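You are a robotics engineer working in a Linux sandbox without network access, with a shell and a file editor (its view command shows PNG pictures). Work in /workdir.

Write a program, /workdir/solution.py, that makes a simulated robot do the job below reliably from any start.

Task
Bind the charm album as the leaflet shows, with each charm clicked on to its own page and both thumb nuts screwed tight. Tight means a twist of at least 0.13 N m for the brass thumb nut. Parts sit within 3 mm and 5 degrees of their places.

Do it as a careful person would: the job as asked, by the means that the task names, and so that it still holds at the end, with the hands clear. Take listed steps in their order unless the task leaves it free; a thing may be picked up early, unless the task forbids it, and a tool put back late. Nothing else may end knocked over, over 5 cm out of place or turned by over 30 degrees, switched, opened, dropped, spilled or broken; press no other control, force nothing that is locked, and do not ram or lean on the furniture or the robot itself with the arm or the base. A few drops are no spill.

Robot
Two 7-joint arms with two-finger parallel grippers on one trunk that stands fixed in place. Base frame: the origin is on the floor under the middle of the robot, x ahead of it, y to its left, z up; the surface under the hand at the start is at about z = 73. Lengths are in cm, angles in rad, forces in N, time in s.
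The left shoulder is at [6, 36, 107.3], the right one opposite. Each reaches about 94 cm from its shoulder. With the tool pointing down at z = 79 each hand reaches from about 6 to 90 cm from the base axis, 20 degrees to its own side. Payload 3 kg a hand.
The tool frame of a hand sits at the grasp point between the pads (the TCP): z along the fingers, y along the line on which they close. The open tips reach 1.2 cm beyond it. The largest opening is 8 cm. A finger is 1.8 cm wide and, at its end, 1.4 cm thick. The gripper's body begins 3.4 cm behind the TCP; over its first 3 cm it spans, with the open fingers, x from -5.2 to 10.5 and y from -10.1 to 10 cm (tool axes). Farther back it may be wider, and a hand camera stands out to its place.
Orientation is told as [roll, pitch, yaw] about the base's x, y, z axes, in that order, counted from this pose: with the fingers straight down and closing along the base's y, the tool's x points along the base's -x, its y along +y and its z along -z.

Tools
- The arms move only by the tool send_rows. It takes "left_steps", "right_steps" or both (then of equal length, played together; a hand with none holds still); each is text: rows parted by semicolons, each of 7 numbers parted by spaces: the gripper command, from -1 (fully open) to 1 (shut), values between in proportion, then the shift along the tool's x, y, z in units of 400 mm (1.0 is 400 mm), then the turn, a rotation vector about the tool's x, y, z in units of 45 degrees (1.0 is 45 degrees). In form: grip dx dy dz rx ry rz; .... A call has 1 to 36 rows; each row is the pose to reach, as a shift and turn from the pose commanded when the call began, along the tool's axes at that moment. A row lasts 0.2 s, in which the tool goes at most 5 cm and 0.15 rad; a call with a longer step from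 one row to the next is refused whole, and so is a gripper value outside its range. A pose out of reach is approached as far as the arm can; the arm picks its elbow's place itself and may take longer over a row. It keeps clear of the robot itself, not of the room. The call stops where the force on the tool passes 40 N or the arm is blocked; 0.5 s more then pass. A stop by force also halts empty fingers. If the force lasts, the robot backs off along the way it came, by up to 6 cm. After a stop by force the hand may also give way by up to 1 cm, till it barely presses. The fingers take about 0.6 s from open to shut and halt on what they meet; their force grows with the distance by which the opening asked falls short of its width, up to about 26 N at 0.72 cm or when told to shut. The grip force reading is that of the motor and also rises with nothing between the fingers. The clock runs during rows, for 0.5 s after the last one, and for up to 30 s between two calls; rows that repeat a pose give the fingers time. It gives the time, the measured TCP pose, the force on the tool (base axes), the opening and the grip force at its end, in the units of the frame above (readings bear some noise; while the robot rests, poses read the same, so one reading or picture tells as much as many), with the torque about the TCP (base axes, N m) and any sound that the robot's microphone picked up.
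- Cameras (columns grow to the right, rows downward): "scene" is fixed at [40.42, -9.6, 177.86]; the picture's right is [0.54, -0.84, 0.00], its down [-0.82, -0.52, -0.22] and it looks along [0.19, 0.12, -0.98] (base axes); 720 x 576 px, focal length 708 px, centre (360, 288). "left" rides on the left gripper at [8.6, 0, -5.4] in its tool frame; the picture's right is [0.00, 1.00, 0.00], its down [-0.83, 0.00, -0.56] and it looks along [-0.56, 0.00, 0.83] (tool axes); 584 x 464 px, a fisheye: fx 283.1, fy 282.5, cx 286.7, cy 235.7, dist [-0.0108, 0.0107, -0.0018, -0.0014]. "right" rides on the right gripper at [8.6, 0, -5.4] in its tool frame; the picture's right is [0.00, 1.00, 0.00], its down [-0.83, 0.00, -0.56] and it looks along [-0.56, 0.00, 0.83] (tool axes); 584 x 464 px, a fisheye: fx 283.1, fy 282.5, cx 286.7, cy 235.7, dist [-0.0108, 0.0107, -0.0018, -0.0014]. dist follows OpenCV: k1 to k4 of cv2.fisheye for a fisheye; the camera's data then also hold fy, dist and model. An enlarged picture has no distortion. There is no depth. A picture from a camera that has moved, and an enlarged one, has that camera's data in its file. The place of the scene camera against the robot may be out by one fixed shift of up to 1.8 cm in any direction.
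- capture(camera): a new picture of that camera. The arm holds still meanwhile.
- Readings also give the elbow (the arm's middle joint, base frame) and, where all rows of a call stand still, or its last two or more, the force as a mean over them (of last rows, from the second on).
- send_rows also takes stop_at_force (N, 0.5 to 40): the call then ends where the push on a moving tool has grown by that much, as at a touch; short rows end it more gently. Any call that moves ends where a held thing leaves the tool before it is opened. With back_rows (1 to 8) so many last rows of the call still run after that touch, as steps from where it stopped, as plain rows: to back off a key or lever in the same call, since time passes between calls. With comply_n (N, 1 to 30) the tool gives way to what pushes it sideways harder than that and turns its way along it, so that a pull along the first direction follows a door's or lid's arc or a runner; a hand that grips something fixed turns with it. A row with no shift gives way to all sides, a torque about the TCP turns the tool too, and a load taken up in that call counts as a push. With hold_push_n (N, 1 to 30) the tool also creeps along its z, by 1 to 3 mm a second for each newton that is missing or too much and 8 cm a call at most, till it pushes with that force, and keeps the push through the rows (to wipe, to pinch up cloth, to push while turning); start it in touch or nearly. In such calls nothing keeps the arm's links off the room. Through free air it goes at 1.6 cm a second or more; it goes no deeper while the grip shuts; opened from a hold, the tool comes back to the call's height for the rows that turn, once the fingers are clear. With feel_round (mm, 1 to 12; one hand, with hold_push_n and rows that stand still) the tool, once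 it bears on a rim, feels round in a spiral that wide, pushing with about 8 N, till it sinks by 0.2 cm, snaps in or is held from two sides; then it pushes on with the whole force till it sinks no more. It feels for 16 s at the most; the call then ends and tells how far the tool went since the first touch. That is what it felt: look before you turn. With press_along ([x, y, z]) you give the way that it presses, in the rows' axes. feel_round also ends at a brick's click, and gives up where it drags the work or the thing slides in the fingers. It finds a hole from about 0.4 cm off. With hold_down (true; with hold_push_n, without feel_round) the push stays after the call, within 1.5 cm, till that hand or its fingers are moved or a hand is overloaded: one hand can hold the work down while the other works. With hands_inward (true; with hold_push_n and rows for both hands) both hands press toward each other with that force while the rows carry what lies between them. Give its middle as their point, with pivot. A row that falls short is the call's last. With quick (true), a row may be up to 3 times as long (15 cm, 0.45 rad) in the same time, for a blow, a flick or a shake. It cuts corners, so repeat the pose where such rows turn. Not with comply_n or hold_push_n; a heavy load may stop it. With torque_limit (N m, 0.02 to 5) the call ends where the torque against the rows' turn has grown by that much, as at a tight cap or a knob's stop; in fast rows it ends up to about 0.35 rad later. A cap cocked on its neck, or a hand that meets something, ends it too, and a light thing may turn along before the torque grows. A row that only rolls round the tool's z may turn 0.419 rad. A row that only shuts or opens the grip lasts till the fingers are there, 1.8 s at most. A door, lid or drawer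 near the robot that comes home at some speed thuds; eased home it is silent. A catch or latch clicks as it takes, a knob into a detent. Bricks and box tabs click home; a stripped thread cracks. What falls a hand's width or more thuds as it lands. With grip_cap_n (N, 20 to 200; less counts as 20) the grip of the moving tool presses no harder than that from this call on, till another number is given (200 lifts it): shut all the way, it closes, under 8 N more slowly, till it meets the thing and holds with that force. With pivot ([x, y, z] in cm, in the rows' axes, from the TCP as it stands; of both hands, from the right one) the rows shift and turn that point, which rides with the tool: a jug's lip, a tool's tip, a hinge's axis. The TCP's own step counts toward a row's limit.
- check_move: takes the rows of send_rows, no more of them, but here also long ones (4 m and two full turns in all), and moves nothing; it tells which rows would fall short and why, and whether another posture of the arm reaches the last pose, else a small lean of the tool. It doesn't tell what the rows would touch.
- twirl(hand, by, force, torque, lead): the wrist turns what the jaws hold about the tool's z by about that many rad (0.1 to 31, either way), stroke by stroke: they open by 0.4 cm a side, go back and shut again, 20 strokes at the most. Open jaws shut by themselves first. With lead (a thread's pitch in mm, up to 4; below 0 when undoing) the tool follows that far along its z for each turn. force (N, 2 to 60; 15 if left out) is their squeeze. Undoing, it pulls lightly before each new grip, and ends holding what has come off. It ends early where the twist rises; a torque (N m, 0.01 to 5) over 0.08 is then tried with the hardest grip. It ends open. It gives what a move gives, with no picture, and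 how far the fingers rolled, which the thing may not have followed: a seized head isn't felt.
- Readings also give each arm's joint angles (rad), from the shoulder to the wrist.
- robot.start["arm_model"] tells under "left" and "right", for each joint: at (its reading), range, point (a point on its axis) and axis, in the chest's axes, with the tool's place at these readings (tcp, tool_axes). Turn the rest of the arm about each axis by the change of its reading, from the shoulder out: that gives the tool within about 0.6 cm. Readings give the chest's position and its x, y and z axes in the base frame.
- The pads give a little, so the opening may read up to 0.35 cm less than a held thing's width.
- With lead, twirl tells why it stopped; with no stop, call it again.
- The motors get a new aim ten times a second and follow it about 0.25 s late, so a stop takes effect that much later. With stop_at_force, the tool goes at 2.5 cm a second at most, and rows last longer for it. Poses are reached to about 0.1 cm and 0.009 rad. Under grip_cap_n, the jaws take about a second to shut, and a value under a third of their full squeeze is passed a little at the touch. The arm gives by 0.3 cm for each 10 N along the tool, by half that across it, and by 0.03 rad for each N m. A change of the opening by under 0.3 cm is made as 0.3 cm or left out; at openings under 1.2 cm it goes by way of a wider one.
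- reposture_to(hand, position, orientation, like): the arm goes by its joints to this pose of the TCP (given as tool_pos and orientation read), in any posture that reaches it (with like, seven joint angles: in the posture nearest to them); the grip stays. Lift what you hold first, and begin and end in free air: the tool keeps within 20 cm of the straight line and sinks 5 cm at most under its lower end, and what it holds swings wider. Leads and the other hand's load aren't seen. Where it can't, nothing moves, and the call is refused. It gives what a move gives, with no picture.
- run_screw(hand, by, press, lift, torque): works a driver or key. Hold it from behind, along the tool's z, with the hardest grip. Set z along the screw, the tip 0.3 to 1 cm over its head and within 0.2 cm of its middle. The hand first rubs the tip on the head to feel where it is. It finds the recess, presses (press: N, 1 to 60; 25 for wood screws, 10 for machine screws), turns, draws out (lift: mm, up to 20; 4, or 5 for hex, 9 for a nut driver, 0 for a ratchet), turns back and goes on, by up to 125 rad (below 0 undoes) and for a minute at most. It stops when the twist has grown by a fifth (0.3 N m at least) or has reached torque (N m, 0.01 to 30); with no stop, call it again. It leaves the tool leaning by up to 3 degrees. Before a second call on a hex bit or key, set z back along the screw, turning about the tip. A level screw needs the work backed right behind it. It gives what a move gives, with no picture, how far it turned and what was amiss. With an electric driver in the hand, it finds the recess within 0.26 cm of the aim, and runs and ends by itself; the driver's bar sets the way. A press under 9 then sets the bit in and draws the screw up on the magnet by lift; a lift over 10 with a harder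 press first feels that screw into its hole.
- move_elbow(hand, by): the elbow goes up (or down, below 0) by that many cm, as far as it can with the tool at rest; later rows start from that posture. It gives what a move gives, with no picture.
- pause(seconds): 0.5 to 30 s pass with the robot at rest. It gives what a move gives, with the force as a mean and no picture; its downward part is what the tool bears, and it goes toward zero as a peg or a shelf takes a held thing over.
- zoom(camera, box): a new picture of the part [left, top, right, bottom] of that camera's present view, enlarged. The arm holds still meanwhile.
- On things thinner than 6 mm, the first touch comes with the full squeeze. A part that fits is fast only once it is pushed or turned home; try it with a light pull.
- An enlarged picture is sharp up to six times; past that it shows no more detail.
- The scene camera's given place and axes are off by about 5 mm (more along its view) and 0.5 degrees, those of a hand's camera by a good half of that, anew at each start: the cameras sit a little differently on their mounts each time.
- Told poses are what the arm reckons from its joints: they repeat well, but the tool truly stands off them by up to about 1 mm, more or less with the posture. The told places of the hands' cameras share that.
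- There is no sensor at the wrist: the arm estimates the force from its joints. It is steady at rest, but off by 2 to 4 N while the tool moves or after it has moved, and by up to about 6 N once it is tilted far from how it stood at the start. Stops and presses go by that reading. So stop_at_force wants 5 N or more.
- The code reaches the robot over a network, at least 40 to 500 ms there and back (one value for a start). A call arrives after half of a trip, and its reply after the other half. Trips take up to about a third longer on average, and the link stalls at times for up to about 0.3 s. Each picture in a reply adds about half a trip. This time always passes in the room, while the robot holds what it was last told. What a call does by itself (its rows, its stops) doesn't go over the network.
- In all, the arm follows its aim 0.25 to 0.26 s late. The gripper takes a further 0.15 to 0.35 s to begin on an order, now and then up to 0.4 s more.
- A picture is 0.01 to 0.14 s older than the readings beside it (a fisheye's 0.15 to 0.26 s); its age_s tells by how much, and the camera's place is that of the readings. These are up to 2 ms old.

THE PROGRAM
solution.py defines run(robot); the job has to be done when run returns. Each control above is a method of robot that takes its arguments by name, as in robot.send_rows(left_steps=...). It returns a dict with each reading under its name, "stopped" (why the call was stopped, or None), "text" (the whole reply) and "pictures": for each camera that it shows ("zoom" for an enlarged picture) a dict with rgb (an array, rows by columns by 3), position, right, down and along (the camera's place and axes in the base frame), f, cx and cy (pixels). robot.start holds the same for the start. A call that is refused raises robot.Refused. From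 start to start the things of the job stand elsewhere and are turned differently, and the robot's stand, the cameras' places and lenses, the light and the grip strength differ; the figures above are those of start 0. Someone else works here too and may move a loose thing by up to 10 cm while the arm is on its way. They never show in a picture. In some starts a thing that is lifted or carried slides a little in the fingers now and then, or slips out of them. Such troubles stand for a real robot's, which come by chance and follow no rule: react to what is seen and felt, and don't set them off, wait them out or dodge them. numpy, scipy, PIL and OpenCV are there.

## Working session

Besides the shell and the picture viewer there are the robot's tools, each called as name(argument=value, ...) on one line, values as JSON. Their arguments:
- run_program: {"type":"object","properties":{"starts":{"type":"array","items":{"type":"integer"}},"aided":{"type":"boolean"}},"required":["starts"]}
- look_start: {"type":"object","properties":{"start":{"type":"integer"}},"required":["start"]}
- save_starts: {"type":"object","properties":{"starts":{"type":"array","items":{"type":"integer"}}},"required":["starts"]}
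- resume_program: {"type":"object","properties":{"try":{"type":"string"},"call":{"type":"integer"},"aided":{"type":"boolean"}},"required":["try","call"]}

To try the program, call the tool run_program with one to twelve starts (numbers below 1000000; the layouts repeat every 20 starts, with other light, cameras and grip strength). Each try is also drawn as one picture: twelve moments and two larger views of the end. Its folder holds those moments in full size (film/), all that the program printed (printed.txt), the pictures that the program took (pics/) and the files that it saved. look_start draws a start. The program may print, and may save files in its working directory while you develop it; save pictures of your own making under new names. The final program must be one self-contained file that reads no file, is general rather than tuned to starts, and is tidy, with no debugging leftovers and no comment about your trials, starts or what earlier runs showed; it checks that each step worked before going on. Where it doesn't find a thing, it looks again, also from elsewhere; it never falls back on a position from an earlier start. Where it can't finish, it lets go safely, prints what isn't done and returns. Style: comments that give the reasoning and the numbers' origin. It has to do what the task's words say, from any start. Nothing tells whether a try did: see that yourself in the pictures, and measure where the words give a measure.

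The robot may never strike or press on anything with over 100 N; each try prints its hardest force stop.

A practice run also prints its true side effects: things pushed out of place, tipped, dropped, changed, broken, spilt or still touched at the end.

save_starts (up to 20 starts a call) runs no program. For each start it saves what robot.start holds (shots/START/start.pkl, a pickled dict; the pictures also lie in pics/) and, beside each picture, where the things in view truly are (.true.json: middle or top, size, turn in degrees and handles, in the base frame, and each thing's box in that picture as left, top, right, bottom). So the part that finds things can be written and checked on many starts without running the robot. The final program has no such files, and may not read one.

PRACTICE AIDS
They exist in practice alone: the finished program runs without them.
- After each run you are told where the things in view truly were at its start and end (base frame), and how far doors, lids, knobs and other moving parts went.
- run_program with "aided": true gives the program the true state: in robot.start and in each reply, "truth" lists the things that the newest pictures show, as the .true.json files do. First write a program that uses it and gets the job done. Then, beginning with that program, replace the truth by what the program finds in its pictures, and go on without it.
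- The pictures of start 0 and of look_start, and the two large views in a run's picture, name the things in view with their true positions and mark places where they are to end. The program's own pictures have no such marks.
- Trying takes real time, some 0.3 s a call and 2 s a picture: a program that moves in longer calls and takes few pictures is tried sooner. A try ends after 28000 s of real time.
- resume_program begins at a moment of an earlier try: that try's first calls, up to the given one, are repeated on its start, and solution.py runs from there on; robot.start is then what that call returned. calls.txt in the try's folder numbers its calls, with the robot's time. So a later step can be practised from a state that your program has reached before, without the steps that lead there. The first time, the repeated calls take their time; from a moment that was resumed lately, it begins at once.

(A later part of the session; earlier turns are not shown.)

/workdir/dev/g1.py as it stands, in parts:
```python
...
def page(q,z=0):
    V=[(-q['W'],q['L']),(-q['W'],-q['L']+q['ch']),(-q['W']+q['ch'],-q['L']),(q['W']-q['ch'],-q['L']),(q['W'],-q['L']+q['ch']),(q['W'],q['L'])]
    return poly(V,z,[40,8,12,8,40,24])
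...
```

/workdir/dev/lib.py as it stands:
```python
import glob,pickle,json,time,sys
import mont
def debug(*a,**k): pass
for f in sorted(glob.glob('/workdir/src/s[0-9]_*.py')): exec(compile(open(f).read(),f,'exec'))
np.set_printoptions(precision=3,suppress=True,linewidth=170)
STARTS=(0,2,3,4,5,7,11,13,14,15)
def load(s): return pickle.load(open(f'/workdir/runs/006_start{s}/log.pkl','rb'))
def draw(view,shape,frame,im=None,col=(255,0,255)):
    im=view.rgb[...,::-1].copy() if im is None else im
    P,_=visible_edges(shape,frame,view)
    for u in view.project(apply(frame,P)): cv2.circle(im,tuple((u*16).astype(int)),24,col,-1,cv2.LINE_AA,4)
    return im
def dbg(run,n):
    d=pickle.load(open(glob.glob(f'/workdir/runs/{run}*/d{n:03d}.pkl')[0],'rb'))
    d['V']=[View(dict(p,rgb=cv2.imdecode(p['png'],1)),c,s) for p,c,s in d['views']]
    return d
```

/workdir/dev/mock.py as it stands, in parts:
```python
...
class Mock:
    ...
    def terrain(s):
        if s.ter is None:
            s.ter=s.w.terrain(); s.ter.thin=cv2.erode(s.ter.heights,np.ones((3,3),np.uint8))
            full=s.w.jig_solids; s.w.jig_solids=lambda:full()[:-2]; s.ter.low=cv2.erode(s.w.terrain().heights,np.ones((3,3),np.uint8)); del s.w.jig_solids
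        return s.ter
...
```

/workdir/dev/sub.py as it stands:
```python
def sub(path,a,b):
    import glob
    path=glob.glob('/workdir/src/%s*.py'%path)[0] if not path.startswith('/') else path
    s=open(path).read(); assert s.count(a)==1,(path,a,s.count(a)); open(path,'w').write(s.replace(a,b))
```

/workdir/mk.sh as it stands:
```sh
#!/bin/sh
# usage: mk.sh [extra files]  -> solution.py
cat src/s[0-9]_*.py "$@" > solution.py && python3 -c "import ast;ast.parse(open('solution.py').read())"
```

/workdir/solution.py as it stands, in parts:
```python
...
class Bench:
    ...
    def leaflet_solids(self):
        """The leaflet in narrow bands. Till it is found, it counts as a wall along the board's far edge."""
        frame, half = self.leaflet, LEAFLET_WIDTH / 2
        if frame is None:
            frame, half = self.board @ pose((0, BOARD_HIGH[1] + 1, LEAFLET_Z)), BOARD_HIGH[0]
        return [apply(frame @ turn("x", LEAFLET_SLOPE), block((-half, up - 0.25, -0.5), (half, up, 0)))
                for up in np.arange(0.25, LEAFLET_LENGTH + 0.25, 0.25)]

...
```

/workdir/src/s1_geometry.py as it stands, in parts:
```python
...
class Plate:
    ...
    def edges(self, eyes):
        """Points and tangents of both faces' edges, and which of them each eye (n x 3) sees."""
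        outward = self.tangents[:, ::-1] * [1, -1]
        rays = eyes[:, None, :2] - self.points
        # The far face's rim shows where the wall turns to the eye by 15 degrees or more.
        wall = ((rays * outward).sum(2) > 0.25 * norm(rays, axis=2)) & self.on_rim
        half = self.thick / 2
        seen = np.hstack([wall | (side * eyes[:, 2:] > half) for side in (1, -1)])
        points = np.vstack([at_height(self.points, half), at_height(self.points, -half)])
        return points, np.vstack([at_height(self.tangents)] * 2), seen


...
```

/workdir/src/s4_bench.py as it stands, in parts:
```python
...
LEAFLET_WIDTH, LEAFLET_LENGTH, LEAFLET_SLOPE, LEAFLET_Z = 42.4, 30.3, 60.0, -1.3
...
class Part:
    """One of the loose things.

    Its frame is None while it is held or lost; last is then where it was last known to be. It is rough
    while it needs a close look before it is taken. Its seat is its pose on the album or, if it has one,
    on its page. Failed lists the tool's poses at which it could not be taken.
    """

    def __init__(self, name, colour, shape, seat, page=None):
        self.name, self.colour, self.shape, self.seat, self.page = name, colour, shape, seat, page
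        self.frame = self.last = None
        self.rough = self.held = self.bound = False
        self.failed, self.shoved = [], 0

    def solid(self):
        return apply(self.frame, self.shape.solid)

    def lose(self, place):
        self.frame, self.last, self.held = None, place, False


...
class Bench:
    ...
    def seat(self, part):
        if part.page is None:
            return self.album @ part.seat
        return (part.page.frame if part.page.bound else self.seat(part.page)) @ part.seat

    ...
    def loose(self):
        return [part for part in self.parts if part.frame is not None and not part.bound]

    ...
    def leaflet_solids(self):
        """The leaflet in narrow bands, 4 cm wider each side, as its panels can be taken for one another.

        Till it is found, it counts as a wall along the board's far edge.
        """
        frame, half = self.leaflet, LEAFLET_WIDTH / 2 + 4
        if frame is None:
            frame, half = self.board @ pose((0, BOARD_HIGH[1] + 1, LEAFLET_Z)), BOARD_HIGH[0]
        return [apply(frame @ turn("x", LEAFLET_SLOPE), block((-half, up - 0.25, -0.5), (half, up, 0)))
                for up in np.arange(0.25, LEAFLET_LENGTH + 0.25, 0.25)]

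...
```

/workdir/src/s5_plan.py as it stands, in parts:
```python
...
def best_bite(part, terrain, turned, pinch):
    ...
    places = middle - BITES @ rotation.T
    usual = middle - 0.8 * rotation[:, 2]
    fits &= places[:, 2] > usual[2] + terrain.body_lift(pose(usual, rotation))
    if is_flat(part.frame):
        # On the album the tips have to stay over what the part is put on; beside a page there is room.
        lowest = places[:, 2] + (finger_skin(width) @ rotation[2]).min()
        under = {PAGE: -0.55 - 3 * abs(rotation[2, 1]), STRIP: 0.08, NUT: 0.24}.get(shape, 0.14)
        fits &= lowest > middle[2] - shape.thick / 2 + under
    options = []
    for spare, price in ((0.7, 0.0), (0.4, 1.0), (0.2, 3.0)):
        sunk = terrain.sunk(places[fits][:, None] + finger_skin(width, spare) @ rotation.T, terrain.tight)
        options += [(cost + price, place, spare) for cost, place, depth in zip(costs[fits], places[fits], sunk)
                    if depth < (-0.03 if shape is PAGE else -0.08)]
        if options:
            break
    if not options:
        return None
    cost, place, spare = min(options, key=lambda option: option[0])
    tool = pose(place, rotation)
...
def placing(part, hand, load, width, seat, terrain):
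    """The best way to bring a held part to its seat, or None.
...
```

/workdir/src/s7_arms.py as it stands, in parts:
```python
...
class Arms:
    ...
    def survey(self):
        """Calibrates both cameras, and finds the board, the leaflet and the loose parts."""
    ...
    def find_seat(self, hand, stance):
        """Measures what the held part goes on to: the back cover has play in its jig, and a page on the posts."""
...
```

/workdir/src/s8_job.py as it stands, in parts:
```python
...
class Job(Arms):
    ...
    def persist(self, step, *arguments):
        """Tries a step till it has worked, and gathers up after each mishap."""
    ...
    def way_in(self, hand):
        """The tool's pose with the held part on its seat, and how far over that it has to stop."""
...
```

```bash
cd /workdir; cat src/s8_job.py
```

```text
# --------------------------------------------------------------------------- the job

# Six ways round, each followed by its opposite, so that the loose back cover is not walked to one side.
AROUND = at_height(polar(1, (0, 180, 60, 240, 120, 300)))
# The posts' pitch as measured, in cm, and the twist for the nuts: a third over the 0.13 N m asked.
PITCH, TWIST = 0.075, 0.175
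TRIES = 12


class Job(Arms):
    """Takes the parts one by one and binds them."""

    # ----- taking and laying down

    def plan(self, part):
        return plans(part, self.hands, self.bench.seat(part), self.bench.terrain(without=[part]))

    def choose(self, parts):
        """Of parts that are alike: the one in hand or mislaid, else one that the album will wall in, or an easy one."""
        def cost(part):
            if part.held or part.last is not None and part.frame is None:
                return -100.0
            if part.frame is None:
                return 200.0
            ease = next((grasp.cost for grasp in self.plan(part)), 100.0)
            haste = 30 * (part.last is not None) + 15 * self.is_walled_in(part, len(LEAVES))
            return ease + min(12.0, apart(part.frame, self.bench.album)[0]) - haste

        loose = [part for part in parts if not part.bound]
        return loose[0] if len(loose) == 1 else min(loose, key=cost)

    def approach(self, part):
        """Brings a hand over a part, checks that it lies as thought, and gives the grasp for it."""
        for _ in range(5):
            options = self.plan(part)
            if not options or len(part.failed) > 2:
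                self.make_room(part)
                continue
            grasp, planned = options[0], part.frame
            grasp.hand.opening = min(OPEN, grasp.width + 2 * grasp.spare)
            self.travel(grasp.hand, raised(grasp.tool, 3.5))
            sighted = self.sight(grasp.hand, part)
            if not (sighted or self.inspect(part)):
                self.seek(part)
            part.frame = alike(part.shape, part.frame, planned)
            if np.less(apart(planned, part.frame), (0.4, 6)).all():
                grasp = grasp._replace(tool=part.frame @ inv(planned) @ grasp.tool)
                if not sighted:
                    self.travel(grasp.hand, raised(grasp.tool, 3.5))
                return grasp
        raise Trouble(f"the {part.name} can't be measured well enough")

    def take(self, part):
        """Picks a part up, and gives the hand that holds it."""
        if part.frame is None or part.rough and not self.inspect(part):
            self.seek(part)
        grasp = self.approach(part)
        hand, aside = grasp.hand, pose(way_out(part, grasp, self.bench))
        debug("grasp", part.name, hand.side, grasp.cost, grasp.width, grasp.spare, hand.wrist(grasp.tool), tilt(grasp.tool), grasp.load[:3, 3], aside[:3, 3])
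        hand.move(raised(grasp.tool, 1.3), step=1.2)
        hand.touch(grasp.tool, step=0.45)
        if hand.tool[2, 3] > grasp.tool[2, 3] + 0.25:
            part.failed.append(grasp.tool)
            for other in self.bench.loose():
                other.rough |= norm((other.frame - part.frame)[:2, 3]) < other.shape.radius + part.shape.radius + 2
            raise Trouble(f"the fingers met something beside the {part.name}")
        hand.part, hand.load, hand.width = part, grasp.load, grasp.width
        part.frame, part.held = None, True
        hand.move(aside @ hand.tool, aside @ raised(hand.tool, 2.5), step=1.0, grip=SHUT)
        if not hand.holds():
            part.failed.append(grasp.tool)
        hand.check_grip()
        self.weigh_up(hand)
        return hand

    def let_go(self, hand, frame):
        part, hand.part = hand.part, None
        part.frame, part.held = frame, False
        self.rise(hand, grip=min(OPEN, max(hand.width, hand.gap) + 2 * RELEASE))

    def lay_down(self, hand):
        """Lays the held part on a free spot of the board, if it can on one from which it goes straight on."""
        part, bench = hand.part, self.bench
        options = list(islice(resting_places(part, hand, bench), 0, 60, 5))
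        if not options:
            raise Trouble(f"there is no room to lay the {part.name} down")
        terrain = bench.terrain()

        def serves(option):
            lying = copy(part)
            lying.frame = option[1]
            return any(direct_plans(lying, bench.seat(part), terrain, grasps(lying, self.hands, terrain)[:30]))

        tool, frame = next(filter(serves, options), options[0])
        debug("lay down", part.name, apply(inv(bench.board), frame[:3, 3]), tilt(tool @ hand.load))
        self.travel(hand, raised(tool, 1.5))
        hand.touch(tool, step=0.45)
        part.rough, part.last = not (is_flat(hand.tool @ hand.load) and hand.holds()), frame[:3, 3]
        self.let_go(hand, frame)

    def shove(self, part, hand, start, stop, end):
        """Pushes a part along with the shut fingertips, and finds it again."""
        debug("shove", part.name, hand.side, apply(inv(self.bench.board), [start[:3, 3], stop[:3, 3]]), hand.wrist(start))
        hand.opening = SHUT
        self.travel(hand, raised(start, 2.5))
        hand.touch(start, stop, step=0.45)
        part.lose(end)
        self.rise(hand, 1.0)
        self.seek(part)

    def make_room(self, part):
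        """For a part that no hand gets at: pushes it into the open, or moves the neighbour that bars the way."""
        bench = self.bench
        part.failed.clear()
        options = shoves(part, self.hands, bench)
        if options:
            # Each time another way is tried.
            part.shoved += 1
            return self.shove(part, *options[5 * (part.shoved - 1) % len(options)])
        others = sorted((other for other in bench.loose() if other is not part),
                        key=lambda other: (other.shape is PAGE, apart(other.frame, part.frame)[0]))
        for other in others:
            if (apart(other.frame, part.frame)[0] < 12 and self.plan(other)
                    and grasps(part, self.hands, bench.terrain(without=[part, other]))):
                return self.lay_down(self.take(other))
        part.rough = True
        raise Trouble(f"no hand can get at the {part.name}")

    def is_walled_in(self, part, level):
        """Whether no hand could get at a part, or at a nut upright, once the album has that many leaves."""
        stack = apply(self.bench.album, block((*PAGE.corners.min(0), 0), (*PAGE.corners.max(0), level * LEAF + 0.1)))
        return (part.frame is not None and apart(part.frame, self.bench.album)[0] < 16 and not part.rough
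                and not any(part.shape is not NUT or is_flat(grasp.tool)
                            for grasp in grasps(part, self.hands, self.bench.terrain([part], [stack]))))

    def regain(self):
        """After a mishap: lifts the hands clear, and notes what has left the jaws or sits wrongly in them."""
        for hand in self.hands:
            place = hand.part and (hand.tool @ hand.load)[:3, 3]
            self.rise(hand, 2.0 if hand.reply["stopped"] else 0.0)
            if hand.part and not hand.holds():
                hand.move(raised(hand.tool, 1.0))
                if hand.gap < 0.2:
                    hand.part.lose(place)
                    hand.part = None
                elif not hand.holds():
                    hand.width = hand.gap
                    self.lay_down(hand)

    def persist(self, step, *arguments):
        """Tries a step till it has worked, and gathers up after each mishap."""
        for attempt in range(TRIES):
            try:
                if attempt:
                    self.regain()
                return step(*arguments)
            except Trouble as trouble:
                print(f"Trying again: {trouble}.")
                last = trouble
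        raise last

    # ----- putting parts on the album

    def way_in(self, hand):
        """The tool's pose with the held part on its seat, and how far over that it has to stop."""
        bench, part = self.bench, hand.part
        way = placing(part, hand, hand.load, hand.width, bench.seat(part), bench.terrain())
        if way is None:
            self.lay_down(hand)
            raise Trouble(f"the {part.name} has to be taken anew to go on the album")
        return way[1:]

    def peck(self, hand, tool, end, enough):
        """Lowers the held part to end cm over its seat; it counts as on once it is under enough.

        Where it lands on a tip, it lifts and tries round about, 0.15 cm aside, which is what the pointed
        tips forgive. Where it catches on the ledge, it is rocked to and fro under a light push.
        """
        def height():
            hand.check_grip()
            return hand.tool[2, 3] - tool[2, 3]

        level = entry(hand.part)
        for aim in [tool] + [pose(0.15 * way) @ tool for way in AROUND]:
            above = raised(aim, level + 0.25)
            hand.touch(raised(hand.tool, max(0.0, level + 0.25 - height())), above, above, raised(aim, end))
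            debug("peck", (aim - tool)[:2, 3], (hand.tool - aim)[:2, 3], height(), level, end, hand.reply[hand.side + "_wrist_force"])
            if height() < max(enough, level - 0.5):
                break
        # The arm gives 0.05 cm for each newton, so these depths push with 4 to 10 N.
        for sway, depth in ((0.2, 0.2), (0.3, 0.35), (0.3, 0.5)):
            if enough <= height() < level - 0.5:
                low = raised(aim, height() - depth)
                hand.move(low, *[pose(sway * way) @ low for way in AROUND], low, step=0.25, stop_at_force=25)
                debug("rock", sway, (hand.tool - low)[:3, 3], height(), hand.reply["stopped"] and hand.reply["stopped"][:20], hand.reply[hand.side + "_wrist_force"])
                hand.touch(raised(aim, end))
                debug("rocked", height())
        if height() >= enough:
            raise Trouble(f"the {hand.part.name} doesn't go on")

    def set_on(self, hand):
        """Brings the held part down over its posts or its pin."""
        part = hand.part
        self.find_seat(hand, self.way_in(hand)[0])
        self.travel(hand, raised(self.way_in(hand)[0], entry(part) + 1.0))
        self.weigh_up(hand)
        tool, short = self.way_in(hand)
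        if np.greater(apart(hand.tool, raised(tool, entry(part) + 1.0)), (0.5, 4)).any():
            self.travel(hand, raised(tool, entry(part) + 1.0))
        if len(part.shape.holes) > 1:
            self.peck(hand, tool, short + 0.05, short + 0.3)
        else:
            self.peck(hand, tool, -0.4, entry(part) / 2)
        # The hand may also have come down because the part gave way between the pads.
        self.weigh_up(hand)
        seat, frame = raised(self.bench.seat(part), short), hand.tool @ hand.load
        if apart(seat, frame)[0] > 0.6 or tilt(frame) > 7:
            raise Trouble(f"the {part.name} has shifted in the fingers")

    def is_seated(self, hand, part):
        """Looks at a part's seat. If it isn't well on it, notes where it is instead, or that it is lost."""
        seat = self.bench.seat(part)
        hole = pose((part.shape.holes[0, 0], 0, 0))
        for count in (1, 2):
            views = self.looks(hand, apply(seat, part.shape.solid), hand.tool, count, margin=1.5)
            frame, share = fit_seated(part, seat, views)
            debug("seated", part.name, share, change(seat @ hole, frame @ hole), view=views, shape=part.shape, frame=frame)
            if share > 0.5 and apart(seat @ hole, frame @ hole)[0] < 0.45 and twisted(part.shape, seat, frame) < 4.5:
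                part.frame = frame
                return True
        if share > 0.5:
            part.frame = frame
        else:
            part.lose(seat[:3, 3])
        return False

    def tap_down(self, hand, part):
        """Presses with the shut fingertips between the posts on a strip or a page that hangs there."""
        seat, terrain = self.bench.seat(part), self.bench.terrain(without=[part])
        top = apply(seat, (part.shape.holes[0, 0], 0, part.shape.thick / 2))
        tools = [tool_pose(top + UP * TIP, heading(seat) + side) for side in (90, -90)]
        tool = min(tools, key=lambda tool: (not hand.reaches(tool), strain(hand, tool)))
        hand.opening = SHUT
        self.travel(hand, raised(tool, entry(part) + 0.5))
        hand.touch(raised(tool, max(0.0, terrain.body_lift(tool))), step=0.45)
        self.rise(hand)

    def thread(self, parts):
        """Puts a strip or a page over both posts."""
        part = self.choose(parts)
        hand = next((hand for hand in self.hands if hand.part is part), None)
        # One that slipped out over the posts may have slid down them.
        fell = part.frame is None and not hand and part.last is not None
        if fell and norm((part.last - self.bench.seat(part)[:3, 3])[:2]) < 1.5:
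            hand = self.nearest(tool_pose(part.last))
        else:
            hand = hand or self.take(part)
            self.set_on(hand)
            self.let_go(hand, self.bench.seat(part))
        for _ in range(3):
            if self.is_seated(hand, part):
                part.bound = True
                return
            if part.frame is None:
                self.seek(part)
                break
            self.tap_down(hand, part)
        raise Trouble(f"the {part.name} isn't down on the album")

    def click(self, charm):
        """Presses a charm on to its page's pin till it snaps; the charm under that page bears the push."""
        hand = next((hand for hand in self.hands if hand.part is charm), None) or self.take(charm)
        hand.sounds.clear()
        self.set_on(hand)
        # It snaps at 12 to 22 N. The arm passes a stop by some 4 N, and must stay under the 40 N at
        # which it backs off by itself and would pull the charm off again.
        for push in (19, 27):
            if "snap" not in hand.sounds:
                stopped = hand.move(raised(hand.tool, -push / 14), step=0.15, stop_at_force=push)
                debug("push", push, stopped, hand.sounds, (hand.tool @ hand.load - self.bench.seat(charm))[:3, 3], hand.reply[hand.side + "_wrist_force"])
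                if not stopped:
                    hand.move(raised(hand.tool, push / 14 - 0.25), step=0.5)
        if "snap" not in hand.sounds:
            raise Trouble(f"the {charm.name} doesn't click")
        self.let_go(hand, self.bench.seat(charm))
        charm.bound = self.is_seated(hand, charm) or charm.frame is not None
        if "pop" in hand.sounds or not charm.bound:
            charm.bound = False
            raise Trouble(f"the {charm.name} has come off again")

    def screw(self, nuts):
        """Sets a nut on its post and turns it down tight."""
        nut = self.choose(nuts)
        hand = next((hand for hand in self.hands if hand.part is nut), None) or self.take(nut)
        self.set_on(hand)
        seat, start, turned = self.bench.seat(nut), hand.tool, 0.0
        depth = seat[2, 3] - self.bench.album[2, 3] - STACK - NUT.thick / 2
        over = start[2, 3] - (start @ hand.load)[2, 3]
        hand.part, nut.held, nut.frame = None, False, seat
        for _ in range(5):
            stopped = hand.note(hand.ask("twirl", hand=hand.side, by=20, force=15, torque=TWIST, lead=10 * PITCH))
            hand.opening = hand.gap
            turned += hand.reply["fingers rolled"]
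            debug("twirl", stopped, turned, (hand.tool - seat)[:3, 3], over, hand.gap, hand.reply["text"], view=hand.look(apply(seat, (0, 0, -0.3)), 2.0), tool=hand.tool)
            if stopped:
                break
            sunk = min(depth, turned * PITCH / (2 * np.pi))
            hand.touch(pose(seat[:3, 3] + UP * (over - sunk), hand.tool[:3, :3]))
        nut.frame = raised(seat, -depth)
        self.rise(hand)
        views = self.looks(hand, nut.solid(), hand.tool, 2, margin=1.2)
        frame, share = locate(NUT, views, [raised(nut.frame, z) for z in np.arange(-0.2, 1.0, 0.1)],
                              grid(span(0.3, 0.1), span(0.3, 0.1), [0]), LEVEL * (1, 1, 3, 10, 10, 1))
        debug("nut", share, change(nut.frame, frame), view=views, shape=NUT, frame=frame)
        nut.bound = True

    # ----- the whole

    def move_aside(self, part):
        if part.held or part.frame is None or apart(part.frame, self.bench.album)[0] < 16:
            self.lay_down(next((hand for hand in self.hands if hand.part is part), None) or self.take(part))

    def bind_album(self):
        bench = self.bench
        self.survey()
        for level, part in [*enumerate(bench.charms, 1), *((len(LEAVES), nut) for nut in bench.nuts)]:
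            if self.is_walled_in(part, level) and self.plan(part):
                self.persist(self.move_aside, part)
        for level, (page, charm) in enumerate(zip(bench.pages, bench.charms)):
            debug("leaf", level, job=self)
            for strip in bench.strips:
                strip.seat = strip.seat if strip.bound else strip_seat(level)
            self.persist(self.thread, bench.strips)
            self.persist(self.thread, [page])
            self.persist(self.click, charm)
        for foot in PAGE.holes[:2]:
            debug("nut", foot, job=self)
            for nut in bench.nuts:
                nut.seat = nut.seat if nut.bound else nut_seat(foot)
            self.persist(self.screw, bench.nuts)

    def clear_hands(self):
        """Lays down what a hand still holds, and takes both hands away from the work."""
        for hand in self.hands:
            if hand.part:
                self.lay_down(hand)
            if hand.is_out():
                self.travel(hand, hand.home)


def run(robot):
    job = Job(robot)
    try:
        job.bind_album()
    except Trouble as trouble:
        print(f"Giving up: {trouble}.")
    if job.bench.board is not None:
        try:
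            job.persist(job.clear_hands)
        except Trouble as trouble:
            print(f"The hands are not clear: {trouble}.")
    left = [part.name for part in job.bench.parts if not part.bound]
    print("Not done: " + ", ".join(left) + "." if left else "The album is bound and both nuts are tight.")
```

```bash
cd /workdir/dev; cat sub.py; python3 - <<'EOF'
from sub import sub
sub('s4','''        """The leaflet in narrow bands, 4 cm wider each side, as its panels can be taken for one another.

        Till it is found, it counts as a wall along the board's far edge.
        """
        frame, half = self.leaflet, LEAFLET_WIDTH / 2 + 4
''','''        """The leaflet in narrow bands. Till it is found, it counts as a wall along the board's far edge."""
        frame, half = self.leaflet, LEAFLET_WIDTH / 2
''')
sub('s4','''        self.failed, self.shoved = [], 0
''','''        self.failed, self.shoved, self.balked = [], 0, 0
''')
sub('s4','''    on its page. Failed lists the tool's poses at which it could not be taken.
''','''    on its page. Failed lists the tool's poses at which it could not be taken; shoved counts the pushes
    that it has had, and balked the tries to put it on the album from its present grasp.
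''')
sub('s1','''        half = self.thick / 2
        seen = np.hstack([wall | (side * eyes[:, 2:] > half) for side in (1, -1)])
''','''        # The near face's holes show from some 10 degrees over that face.
        half = self.thick / 2
        least = half + 0.17 * norm(rays, axis=2) * ~self.on_rim
        seen = np.hstack([wall | (side * eyes[:, 2:] > least) for side in (1, -1)])
''')
sub('s5','''    options = []
    for spin in np.arange(0, 360, shape.period or 15):
''','''    # Seen edge on by the hand's camera, under 14 degrees at its 10 cm, a part can't be measured.
    if abs((inv(load) @ hand.mount)[2, 3]) < 2.5:
        return None
    options = []
    for spin in np.arange(0, 360, shape.period or 15):
''')
sub('s8','''        way = placing(part, hand, hand.load, hand.width, bench.seat(part), bench.terrain())
        if way is None:
''','''        way = placing(part, hand, hand.load, hand.width, bench.seat(part), bench.terrain())
        if way is None or part.balked > 2:
''')
sub('s8','''        part = hand.part
        self.find_seat(hand, self.way_in(hand)[0])
''','''        part = hand.part
        part.balked += 1
        self.find_seat(hand, self.way_in(hand)[0])
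''')
sub('s8','''        part.frame, part.held = None, True
''','''        part.frame, part.held, part.balked = None, True, 0
''')
sub('s8','''        self.survey()
        for level, part in''','''        self.survey()
        for part in sorted((part for part in bench.loose() if part.rough), key=lambda part: part.frame[1, 3]):
            self.persist(self.inspect, part)
        for level, part in''')
EOF
cd ..; ./mk.sh exp/dbg.py; cd dev; (timeout 560 python3 mock.py 3 11 19 16 v=0 > /tmp/m1.txt 2>&1 &  timeout 560 python3 mock.py 13 14 2 4 v=0 > /tmp/m2.txt 2>&1; wait); cat /tmp/m1.txt /tmp/m2.txt
```

```text
def sub(path,a,b):
    import glob
    path=glob.glob('/workdir/src/%s*.py'%path)[0] if not path.startswith('/') else path
    s=open(path).read(); assert s.count(a)==1,(path,a,s.count(a)); open(path,'w').write(s.replace(a,b))
Trying again: no hand can get at the white hexagon.
Trying again: the left hand finds no place to look from.
Trying again: the left hand finds no place to look from.
Trying again: the left hand finds no place to look from.
Trying again: the left hand finds no place to look from.
Trying again: the left hand finds no place to look from.
Trying again: the left hand finds no place to look from.
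Trying again: the left hand finds no place to look from.
Trying again: the left hand finds no place to look from.
Trying again: the left hand finds no place to look from.
Trying again: the left hand finds no place to look from.
Trying again: the left hand finds no place to look from.
Giving up: the left hand finds no place to look from.
Not done: pink page, black page, thumb nut, thumb nut, white hexagon, teal sun, red cog, spine strip, spine strip.
== start 3 seed 0 robot time 348 calls 118 cpu 41 unbound ['pink page', 'black page', 'thumb nut', 'thumb nut', 'white hexagon', 'teal sun', 'red cog', 'spine strip', 'spine strip'] []
Trying again: the teal sun has to be taken anew to go on the album.
Trying again: the thumb nut has to be taken anew to go on the album.
The album is bound and both nuts are tight.
== start 11 seed 0 robot time 886 calls 230 cpu 61 unbound [] []
Trying again: the thumb nut has to be taken anew to go on the album.
The album is bound and both nuts are tight.
== start 19 seed 0 robot time 876 calls 225 cpu 66 unbound [] []
The album is bound and both nuts are tight.
== start 16 seed 0 robot time 850 calls 212 cpu 61 unbound [] []
      MOCK 325 pushed white hexagon
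The album is bound and both nuts are tight.
== start 13 seed 0 robot time 933 calls 235 cpu 73 unbound [] ['pushed']
Trying again: the thumb nut has to be taken anew to go on the album.
The album is bound and both nuts are tight.
== start 14 seed 0 robot time 894 calls 232 cpu 74 unbound [] []
Trying again: the gold ring has to be taken anew to go on the album.
Trying again: the purple flower has to be taken anew to go on the album.
Trying again: no hand can get at the spine strip.
Trying again: no hand can get at the spine strip.
Trying again: no hand can get at the spine strip.
Trying again: no hand can get at the spine strip.
Trying again: no hand can get at the spine strip.
Trying again: no hand can get at the spine strip.
Trying again: no hand can get at the spine strip.
Trying again: no hand can get at the spine strip.
Trying again: no hand can get at the spine strip.
Trying again: no hand can get at the spine strip.
Trying again: no hand can get at the spine strip.
Trying again: no hand can get at the spine strip.
Giving up: no hand can get at the spine strip.
Not done: black page, thumb nut, thumb nut, red cog, spine strip.
== start 2 seed 0 robot time 536 calls 196 cpu 60 unbound ['black page', 'thumb nut', 'thumb nut', 'red cog', 'spine strip'] []
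Trying again: the black page has to be taken anew to go on the album.
Trying again: the thumb nut has to be taken anew to go on the album.
Trying again: the thumb nut has to be taken anew to go on the album.
The album is bound and both nuts are tight.
== start 4 seed 0 robot time 933 calls 243 cpu 61 unbound [] []
```

```bash
cd /workdir/dev; (timeout 560 python3 mock.py 3 v=1 > /tmp/m1.txt 2>&1 &  timeout 560 python3 mock.py 2 v=1 > /tmp/m2.txt 2>&1; wait); grep -v settle /tmp/m1.txt | cut -c1-200 | grep -E "found|inspected|grasp|Trying|lay|shove|board" | head -70; echo; grep -v settle /tmp/m2.txt | cut -c1-200 | grep -E "found|inspected|grasp|Trying|lay|shove|board" | head -80
```

```text
  24 board [70.98  1.99 74.7 ] -89.98 True
  24 found thumb nut 1.24 [ 5.01 11.35 -0.05] 0.0 True
  24 found thumb nut 1.2 [-15.71 -12.78  -0.05] 0.0 True
  24 found gold ring 1.07 [-35.09  -6.45  -0.17] 3.49 False
  24 found purple flower 1.16 [ 32.87 -10.63  -0.2 ] 0.0 True
  24 found white hexagon 1.04 [10.07 18.63  0.57] 49.2 False
  24 found teal sun 1.01 [-11.64   8.06  -0.2 ] 0.0 True
  24 found red cog 0.93 [ 0.92  9.9  -0.11] 6.2 False
  24 found spine strip 1.29 [-34.77 -16.91  -0.2 ] 0.0 True
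  24 found spine strip 1.16 [-11.07 -18.52   0.04] 20.32 False
  24 found spine strip 1.07 [ -8.7  -10.75  -0.2 ] 0.0 True
  24 found spine strip 1.07 [-30.45  -8.4   -0.2 ] 0.0 True
  24 found spine strip 1.06 [-5.56 10.13 -0.2 ] 0.0 True
  28 inspected white hexagon 0.5 0.67 50.18
  32 inspected red cog 0.93 0.97 0.0
  44 inspected spine strip 0.97 0.94 20.87
  49 inspected gold ring 0.9 0.99 0.27
  58 grasp red cog left 8.58 2.79 0.7 [-205.24 -135.26] 19.99 [-0.6   0.    1.05] [0. 0. 0.]
  64 lay down red cog [ 0.  -8.  -0.2] 0.16
  82 grasp thumb nut right 14.86 1.76 0.7 [ 26.7  -41.68] 20.01 [0.4 0.  1.1] [0. 0. 0.]
  88 lay down thumb nut [10.    5.5  -0.05] 0.24
 105 grasp spine strip left 7.55 5.8 0.7 [-36.2   29.49] 10.06 [0.   0.   1.05] [0. 0. 0.]
 140 grasp blue page right 6.13 5.8 0.7 [90.   27.37] 10.03 [ 5.22  0.   -0.27] [0. 0. 0.]
 171 grasp gold ring left 2.5 2.4 0.7 [-53.26  -9.33] 0.02 [-0.    0.    0.95] [0. 0. 0.]
 198 grasp spine strip left 3.91 5.8 0.7 [-84.74 -14.75] 0.03 [0.  0.  0.9] [0. 0. 0.]
 226 grasp yellow page left 2.25 5.8 0.7 [-90.   -37.24] 0.06 [-5.3   0.    0.55] [0. 0. 0.]
 259 grasp purple flower right 2.4 2.6 0.7 [46.56 -3.78] 0.02 [-0.    0.    0.95] [0. 0. 0.]
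 292 grasp spine strip left 2.75 5.8 0.7 [-98.75 -50.25] 0.06 [-0.   0.   0.9] [0. 0. 0.]
 319 grasp green page left 1.82 5.8 0.7 [-90.    -2.97] 0.06 [-5.3   0.    0.55] [0. 0. 0.]
Trying again: no hand can get at the white hexagon.
Trying again: the left hand finds no place to look from.
Trying again: the left hand finds no place to look from.
Trying again: the left hand finds no place to look from.
Trying again: the left hand finds no place to look from.
Trying again: the left hand finds no place to look from.
Trying again: the left hand finds no place to look from.
Trying again: the left hand finds no place to look from.
Trying again: the left hand finds no place to look from.
Trying again: the left hand finds no place to look from.
Trying again: the left hand finds no place to look from.
Trying again: the left hand finds no place to look from.

  24 board [ 70.97 -18.01  74.7 ] -90.01 True
  24 found gold ring 1.14 [-40.77  -8.65   0.7 ] 87.45 False
  24 found thumb nut 1.14 [-0.25  6.08 -0.05] 0.0 True
  24 found thumb nut 1.04 [  7.27 -12.03  -0.05] 0.0 True
  24 found purple flower 1.09 [ 22.46 -18.5   -0.45] 88.59 False
  24 found white hexagon 1.21 [-35.25 -15.99  -0.2 ] 0.0 True
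  24 found teal sun 0.95 [-30.79 -11.63  -0.17] 7.37 False
  24 found red cog 0.83 [25.54 12.66 -0.12] 54.65 False
  24 found spine strip 1.26 [-15.75 -17.03  -0.2 ] 0.0 True
  24 found spine strip 1.19 [ -6.72 -16.71  -0.2 ] 0.0 True
  24 found spine strip 1.08 [-37.97  -3.02  -0.2 ] 0.0 True
  24 found spine strip 1.06 [-35.28  12.25  -0.2 ] 0.0 True
  24 found spine strip 1.04 [-4.95  8.5   0.07] 8.01 False
  30 inspected red cog 0.85 0.99 0.0
  35 inspected purple flower 0.97 0.99 89.35
  41 inspected spine strip 0.91 0.97 0.0
  52 inspected teal sun 0.89 0.98 0.0
  57 inspected gold ring 0.97 0.99 89.39
  66 grasp thumb nut right 2.2 1.76 0.7 [89.17 29.76] 0.0 [0.  0.  0.9] [0. 0. 0.]
  72 lay down thumb nut [ 2.    7.   -0.05] 0.34
  82 grasp spine strip right 5.35 5.8 0.7 [ 31.84 -40.32] 0.06 [-0.   0.   0.9] [0. 0. 0.]
 110 grasp blue page right 3.69 5.8 0.7 [89.99 42.4 ] 0.01 [ 5.3  -0.    0.55] [0. 0. 0.]
 139 grasp gold ring right 18.83 2.4 0.7 [90.43 -0.88] 21.82 [0.4 0.  1.1] [0. 0. 0.]
 145 lay down gold ring [-6.  -8.  -0.2] 29.51
Trying again: the gold ring has to be taken anew to go on the album.
 161 inspected gold ring 0.94 0.99 0.0
 164 grasp gold ring right 2.4 2.4 0.7 [ 40.98 -26.88] 0.0 [ 0.   -0.    0.95] [0. 0. 0.]
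 191 grasp spine strip right 4.05 5.8 0.7 [ -0.63 -80.82] 0.04 [-0.  -0.   0.9] [0. 0. 0.]
 219 grasp yellow page right 3.31 5.8 0.7 [89.99 10.76] 10.01 [ 5.22 -0.   -0.27] [0. 0. 0.]
 248 grasp purple flower right 14.94 2.54 0.7 [  4.1  -35.37] 30.58 [0.   0.   0.85] [0. 0. 0.]
 254 lay down purple flower [  2.  -12.5  -0.2] 19.34
Trying again: the purple flower has to be taken anew to go on the album.
 269 inspected purple flower 0.89 0.98 0.0
 272 grasp purple flower right 2.4 2.6 0.7 [73.36 11.42] 0.03 [0.   0.   0.95] [0. 0. 0.]
 305 grasp spine strip left 7.22 5.8 0.7 [-126.36  -66.88] 20.09 [0.4  0.   1.05] [0. 0. 0.]
 339 grasp green page right 1.84 5.8 0.7 [90.  41.5] 0.03 [5.3  0.   0.55] [0. 0. 0.]
 366 grasp white hexagon right 2.4 2.34 0.7 [111.12  18.72] 0.02 [-0.    0.    0.95] [0. 0. 0.]
 399 grasp spine strip left 8.69 1.8 0.7 [-3.46 55.41] 9.99 [-2.07 -0.    1.41] [0. 0. 0.]
 427 grasp pink page left 11.39 5.8 0.7 [-90.43 -24.07] 11.21 [-5.22  0.    1.72] [0. 0. 0.]
 461 grasp teal sun right 2.4 2.8 0.7 [83.48 -3.97] 0.02 [-0.    0.    0.95] [0. 0. 0.]
Trying again: no hand can get at the spine strip.
 490 inspected spine strip 0.89 0.97 0.0
Trying again: no hand can get at the spine strip.
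 494 inspected spine strip 0.89 0.97 0.0
Trying again: no hand can get at the spine strip.
 498 inspected spine strip 0.91 0.97 0.0
Trying again: no hand can get at the spine strip.
 502 inspected spine strip 0.89 0.97 0.0
Trying again: no hand can get at the spine strip.
 506 inspected spine strip 0.91 0.97 0.0
Trying again: no hand can get at the spine strip.
 510 inspected spine strip 0.88 0.97 0.0
Trying again: no hand can get at the spine strip.
 515 inspected spine strip 0.91 0.97 0.0
Trying again: no hand can get at the spine strip.
 519 inspected spine strip 0.9 0.97 0.0
Trying again: no hand can get at the spine strip.
 523 inspected spine strip 0.92 0.97 0.0
Trying again: no hand can get at the spine strip.
 527 inspected spine strip 0.88 0.97 0.0
Trying again: no hand can get at the spine strip.
 531 inspected spine strip 0.89 0.97 0.0
Trying again: no hand can get at the spine strip.
```

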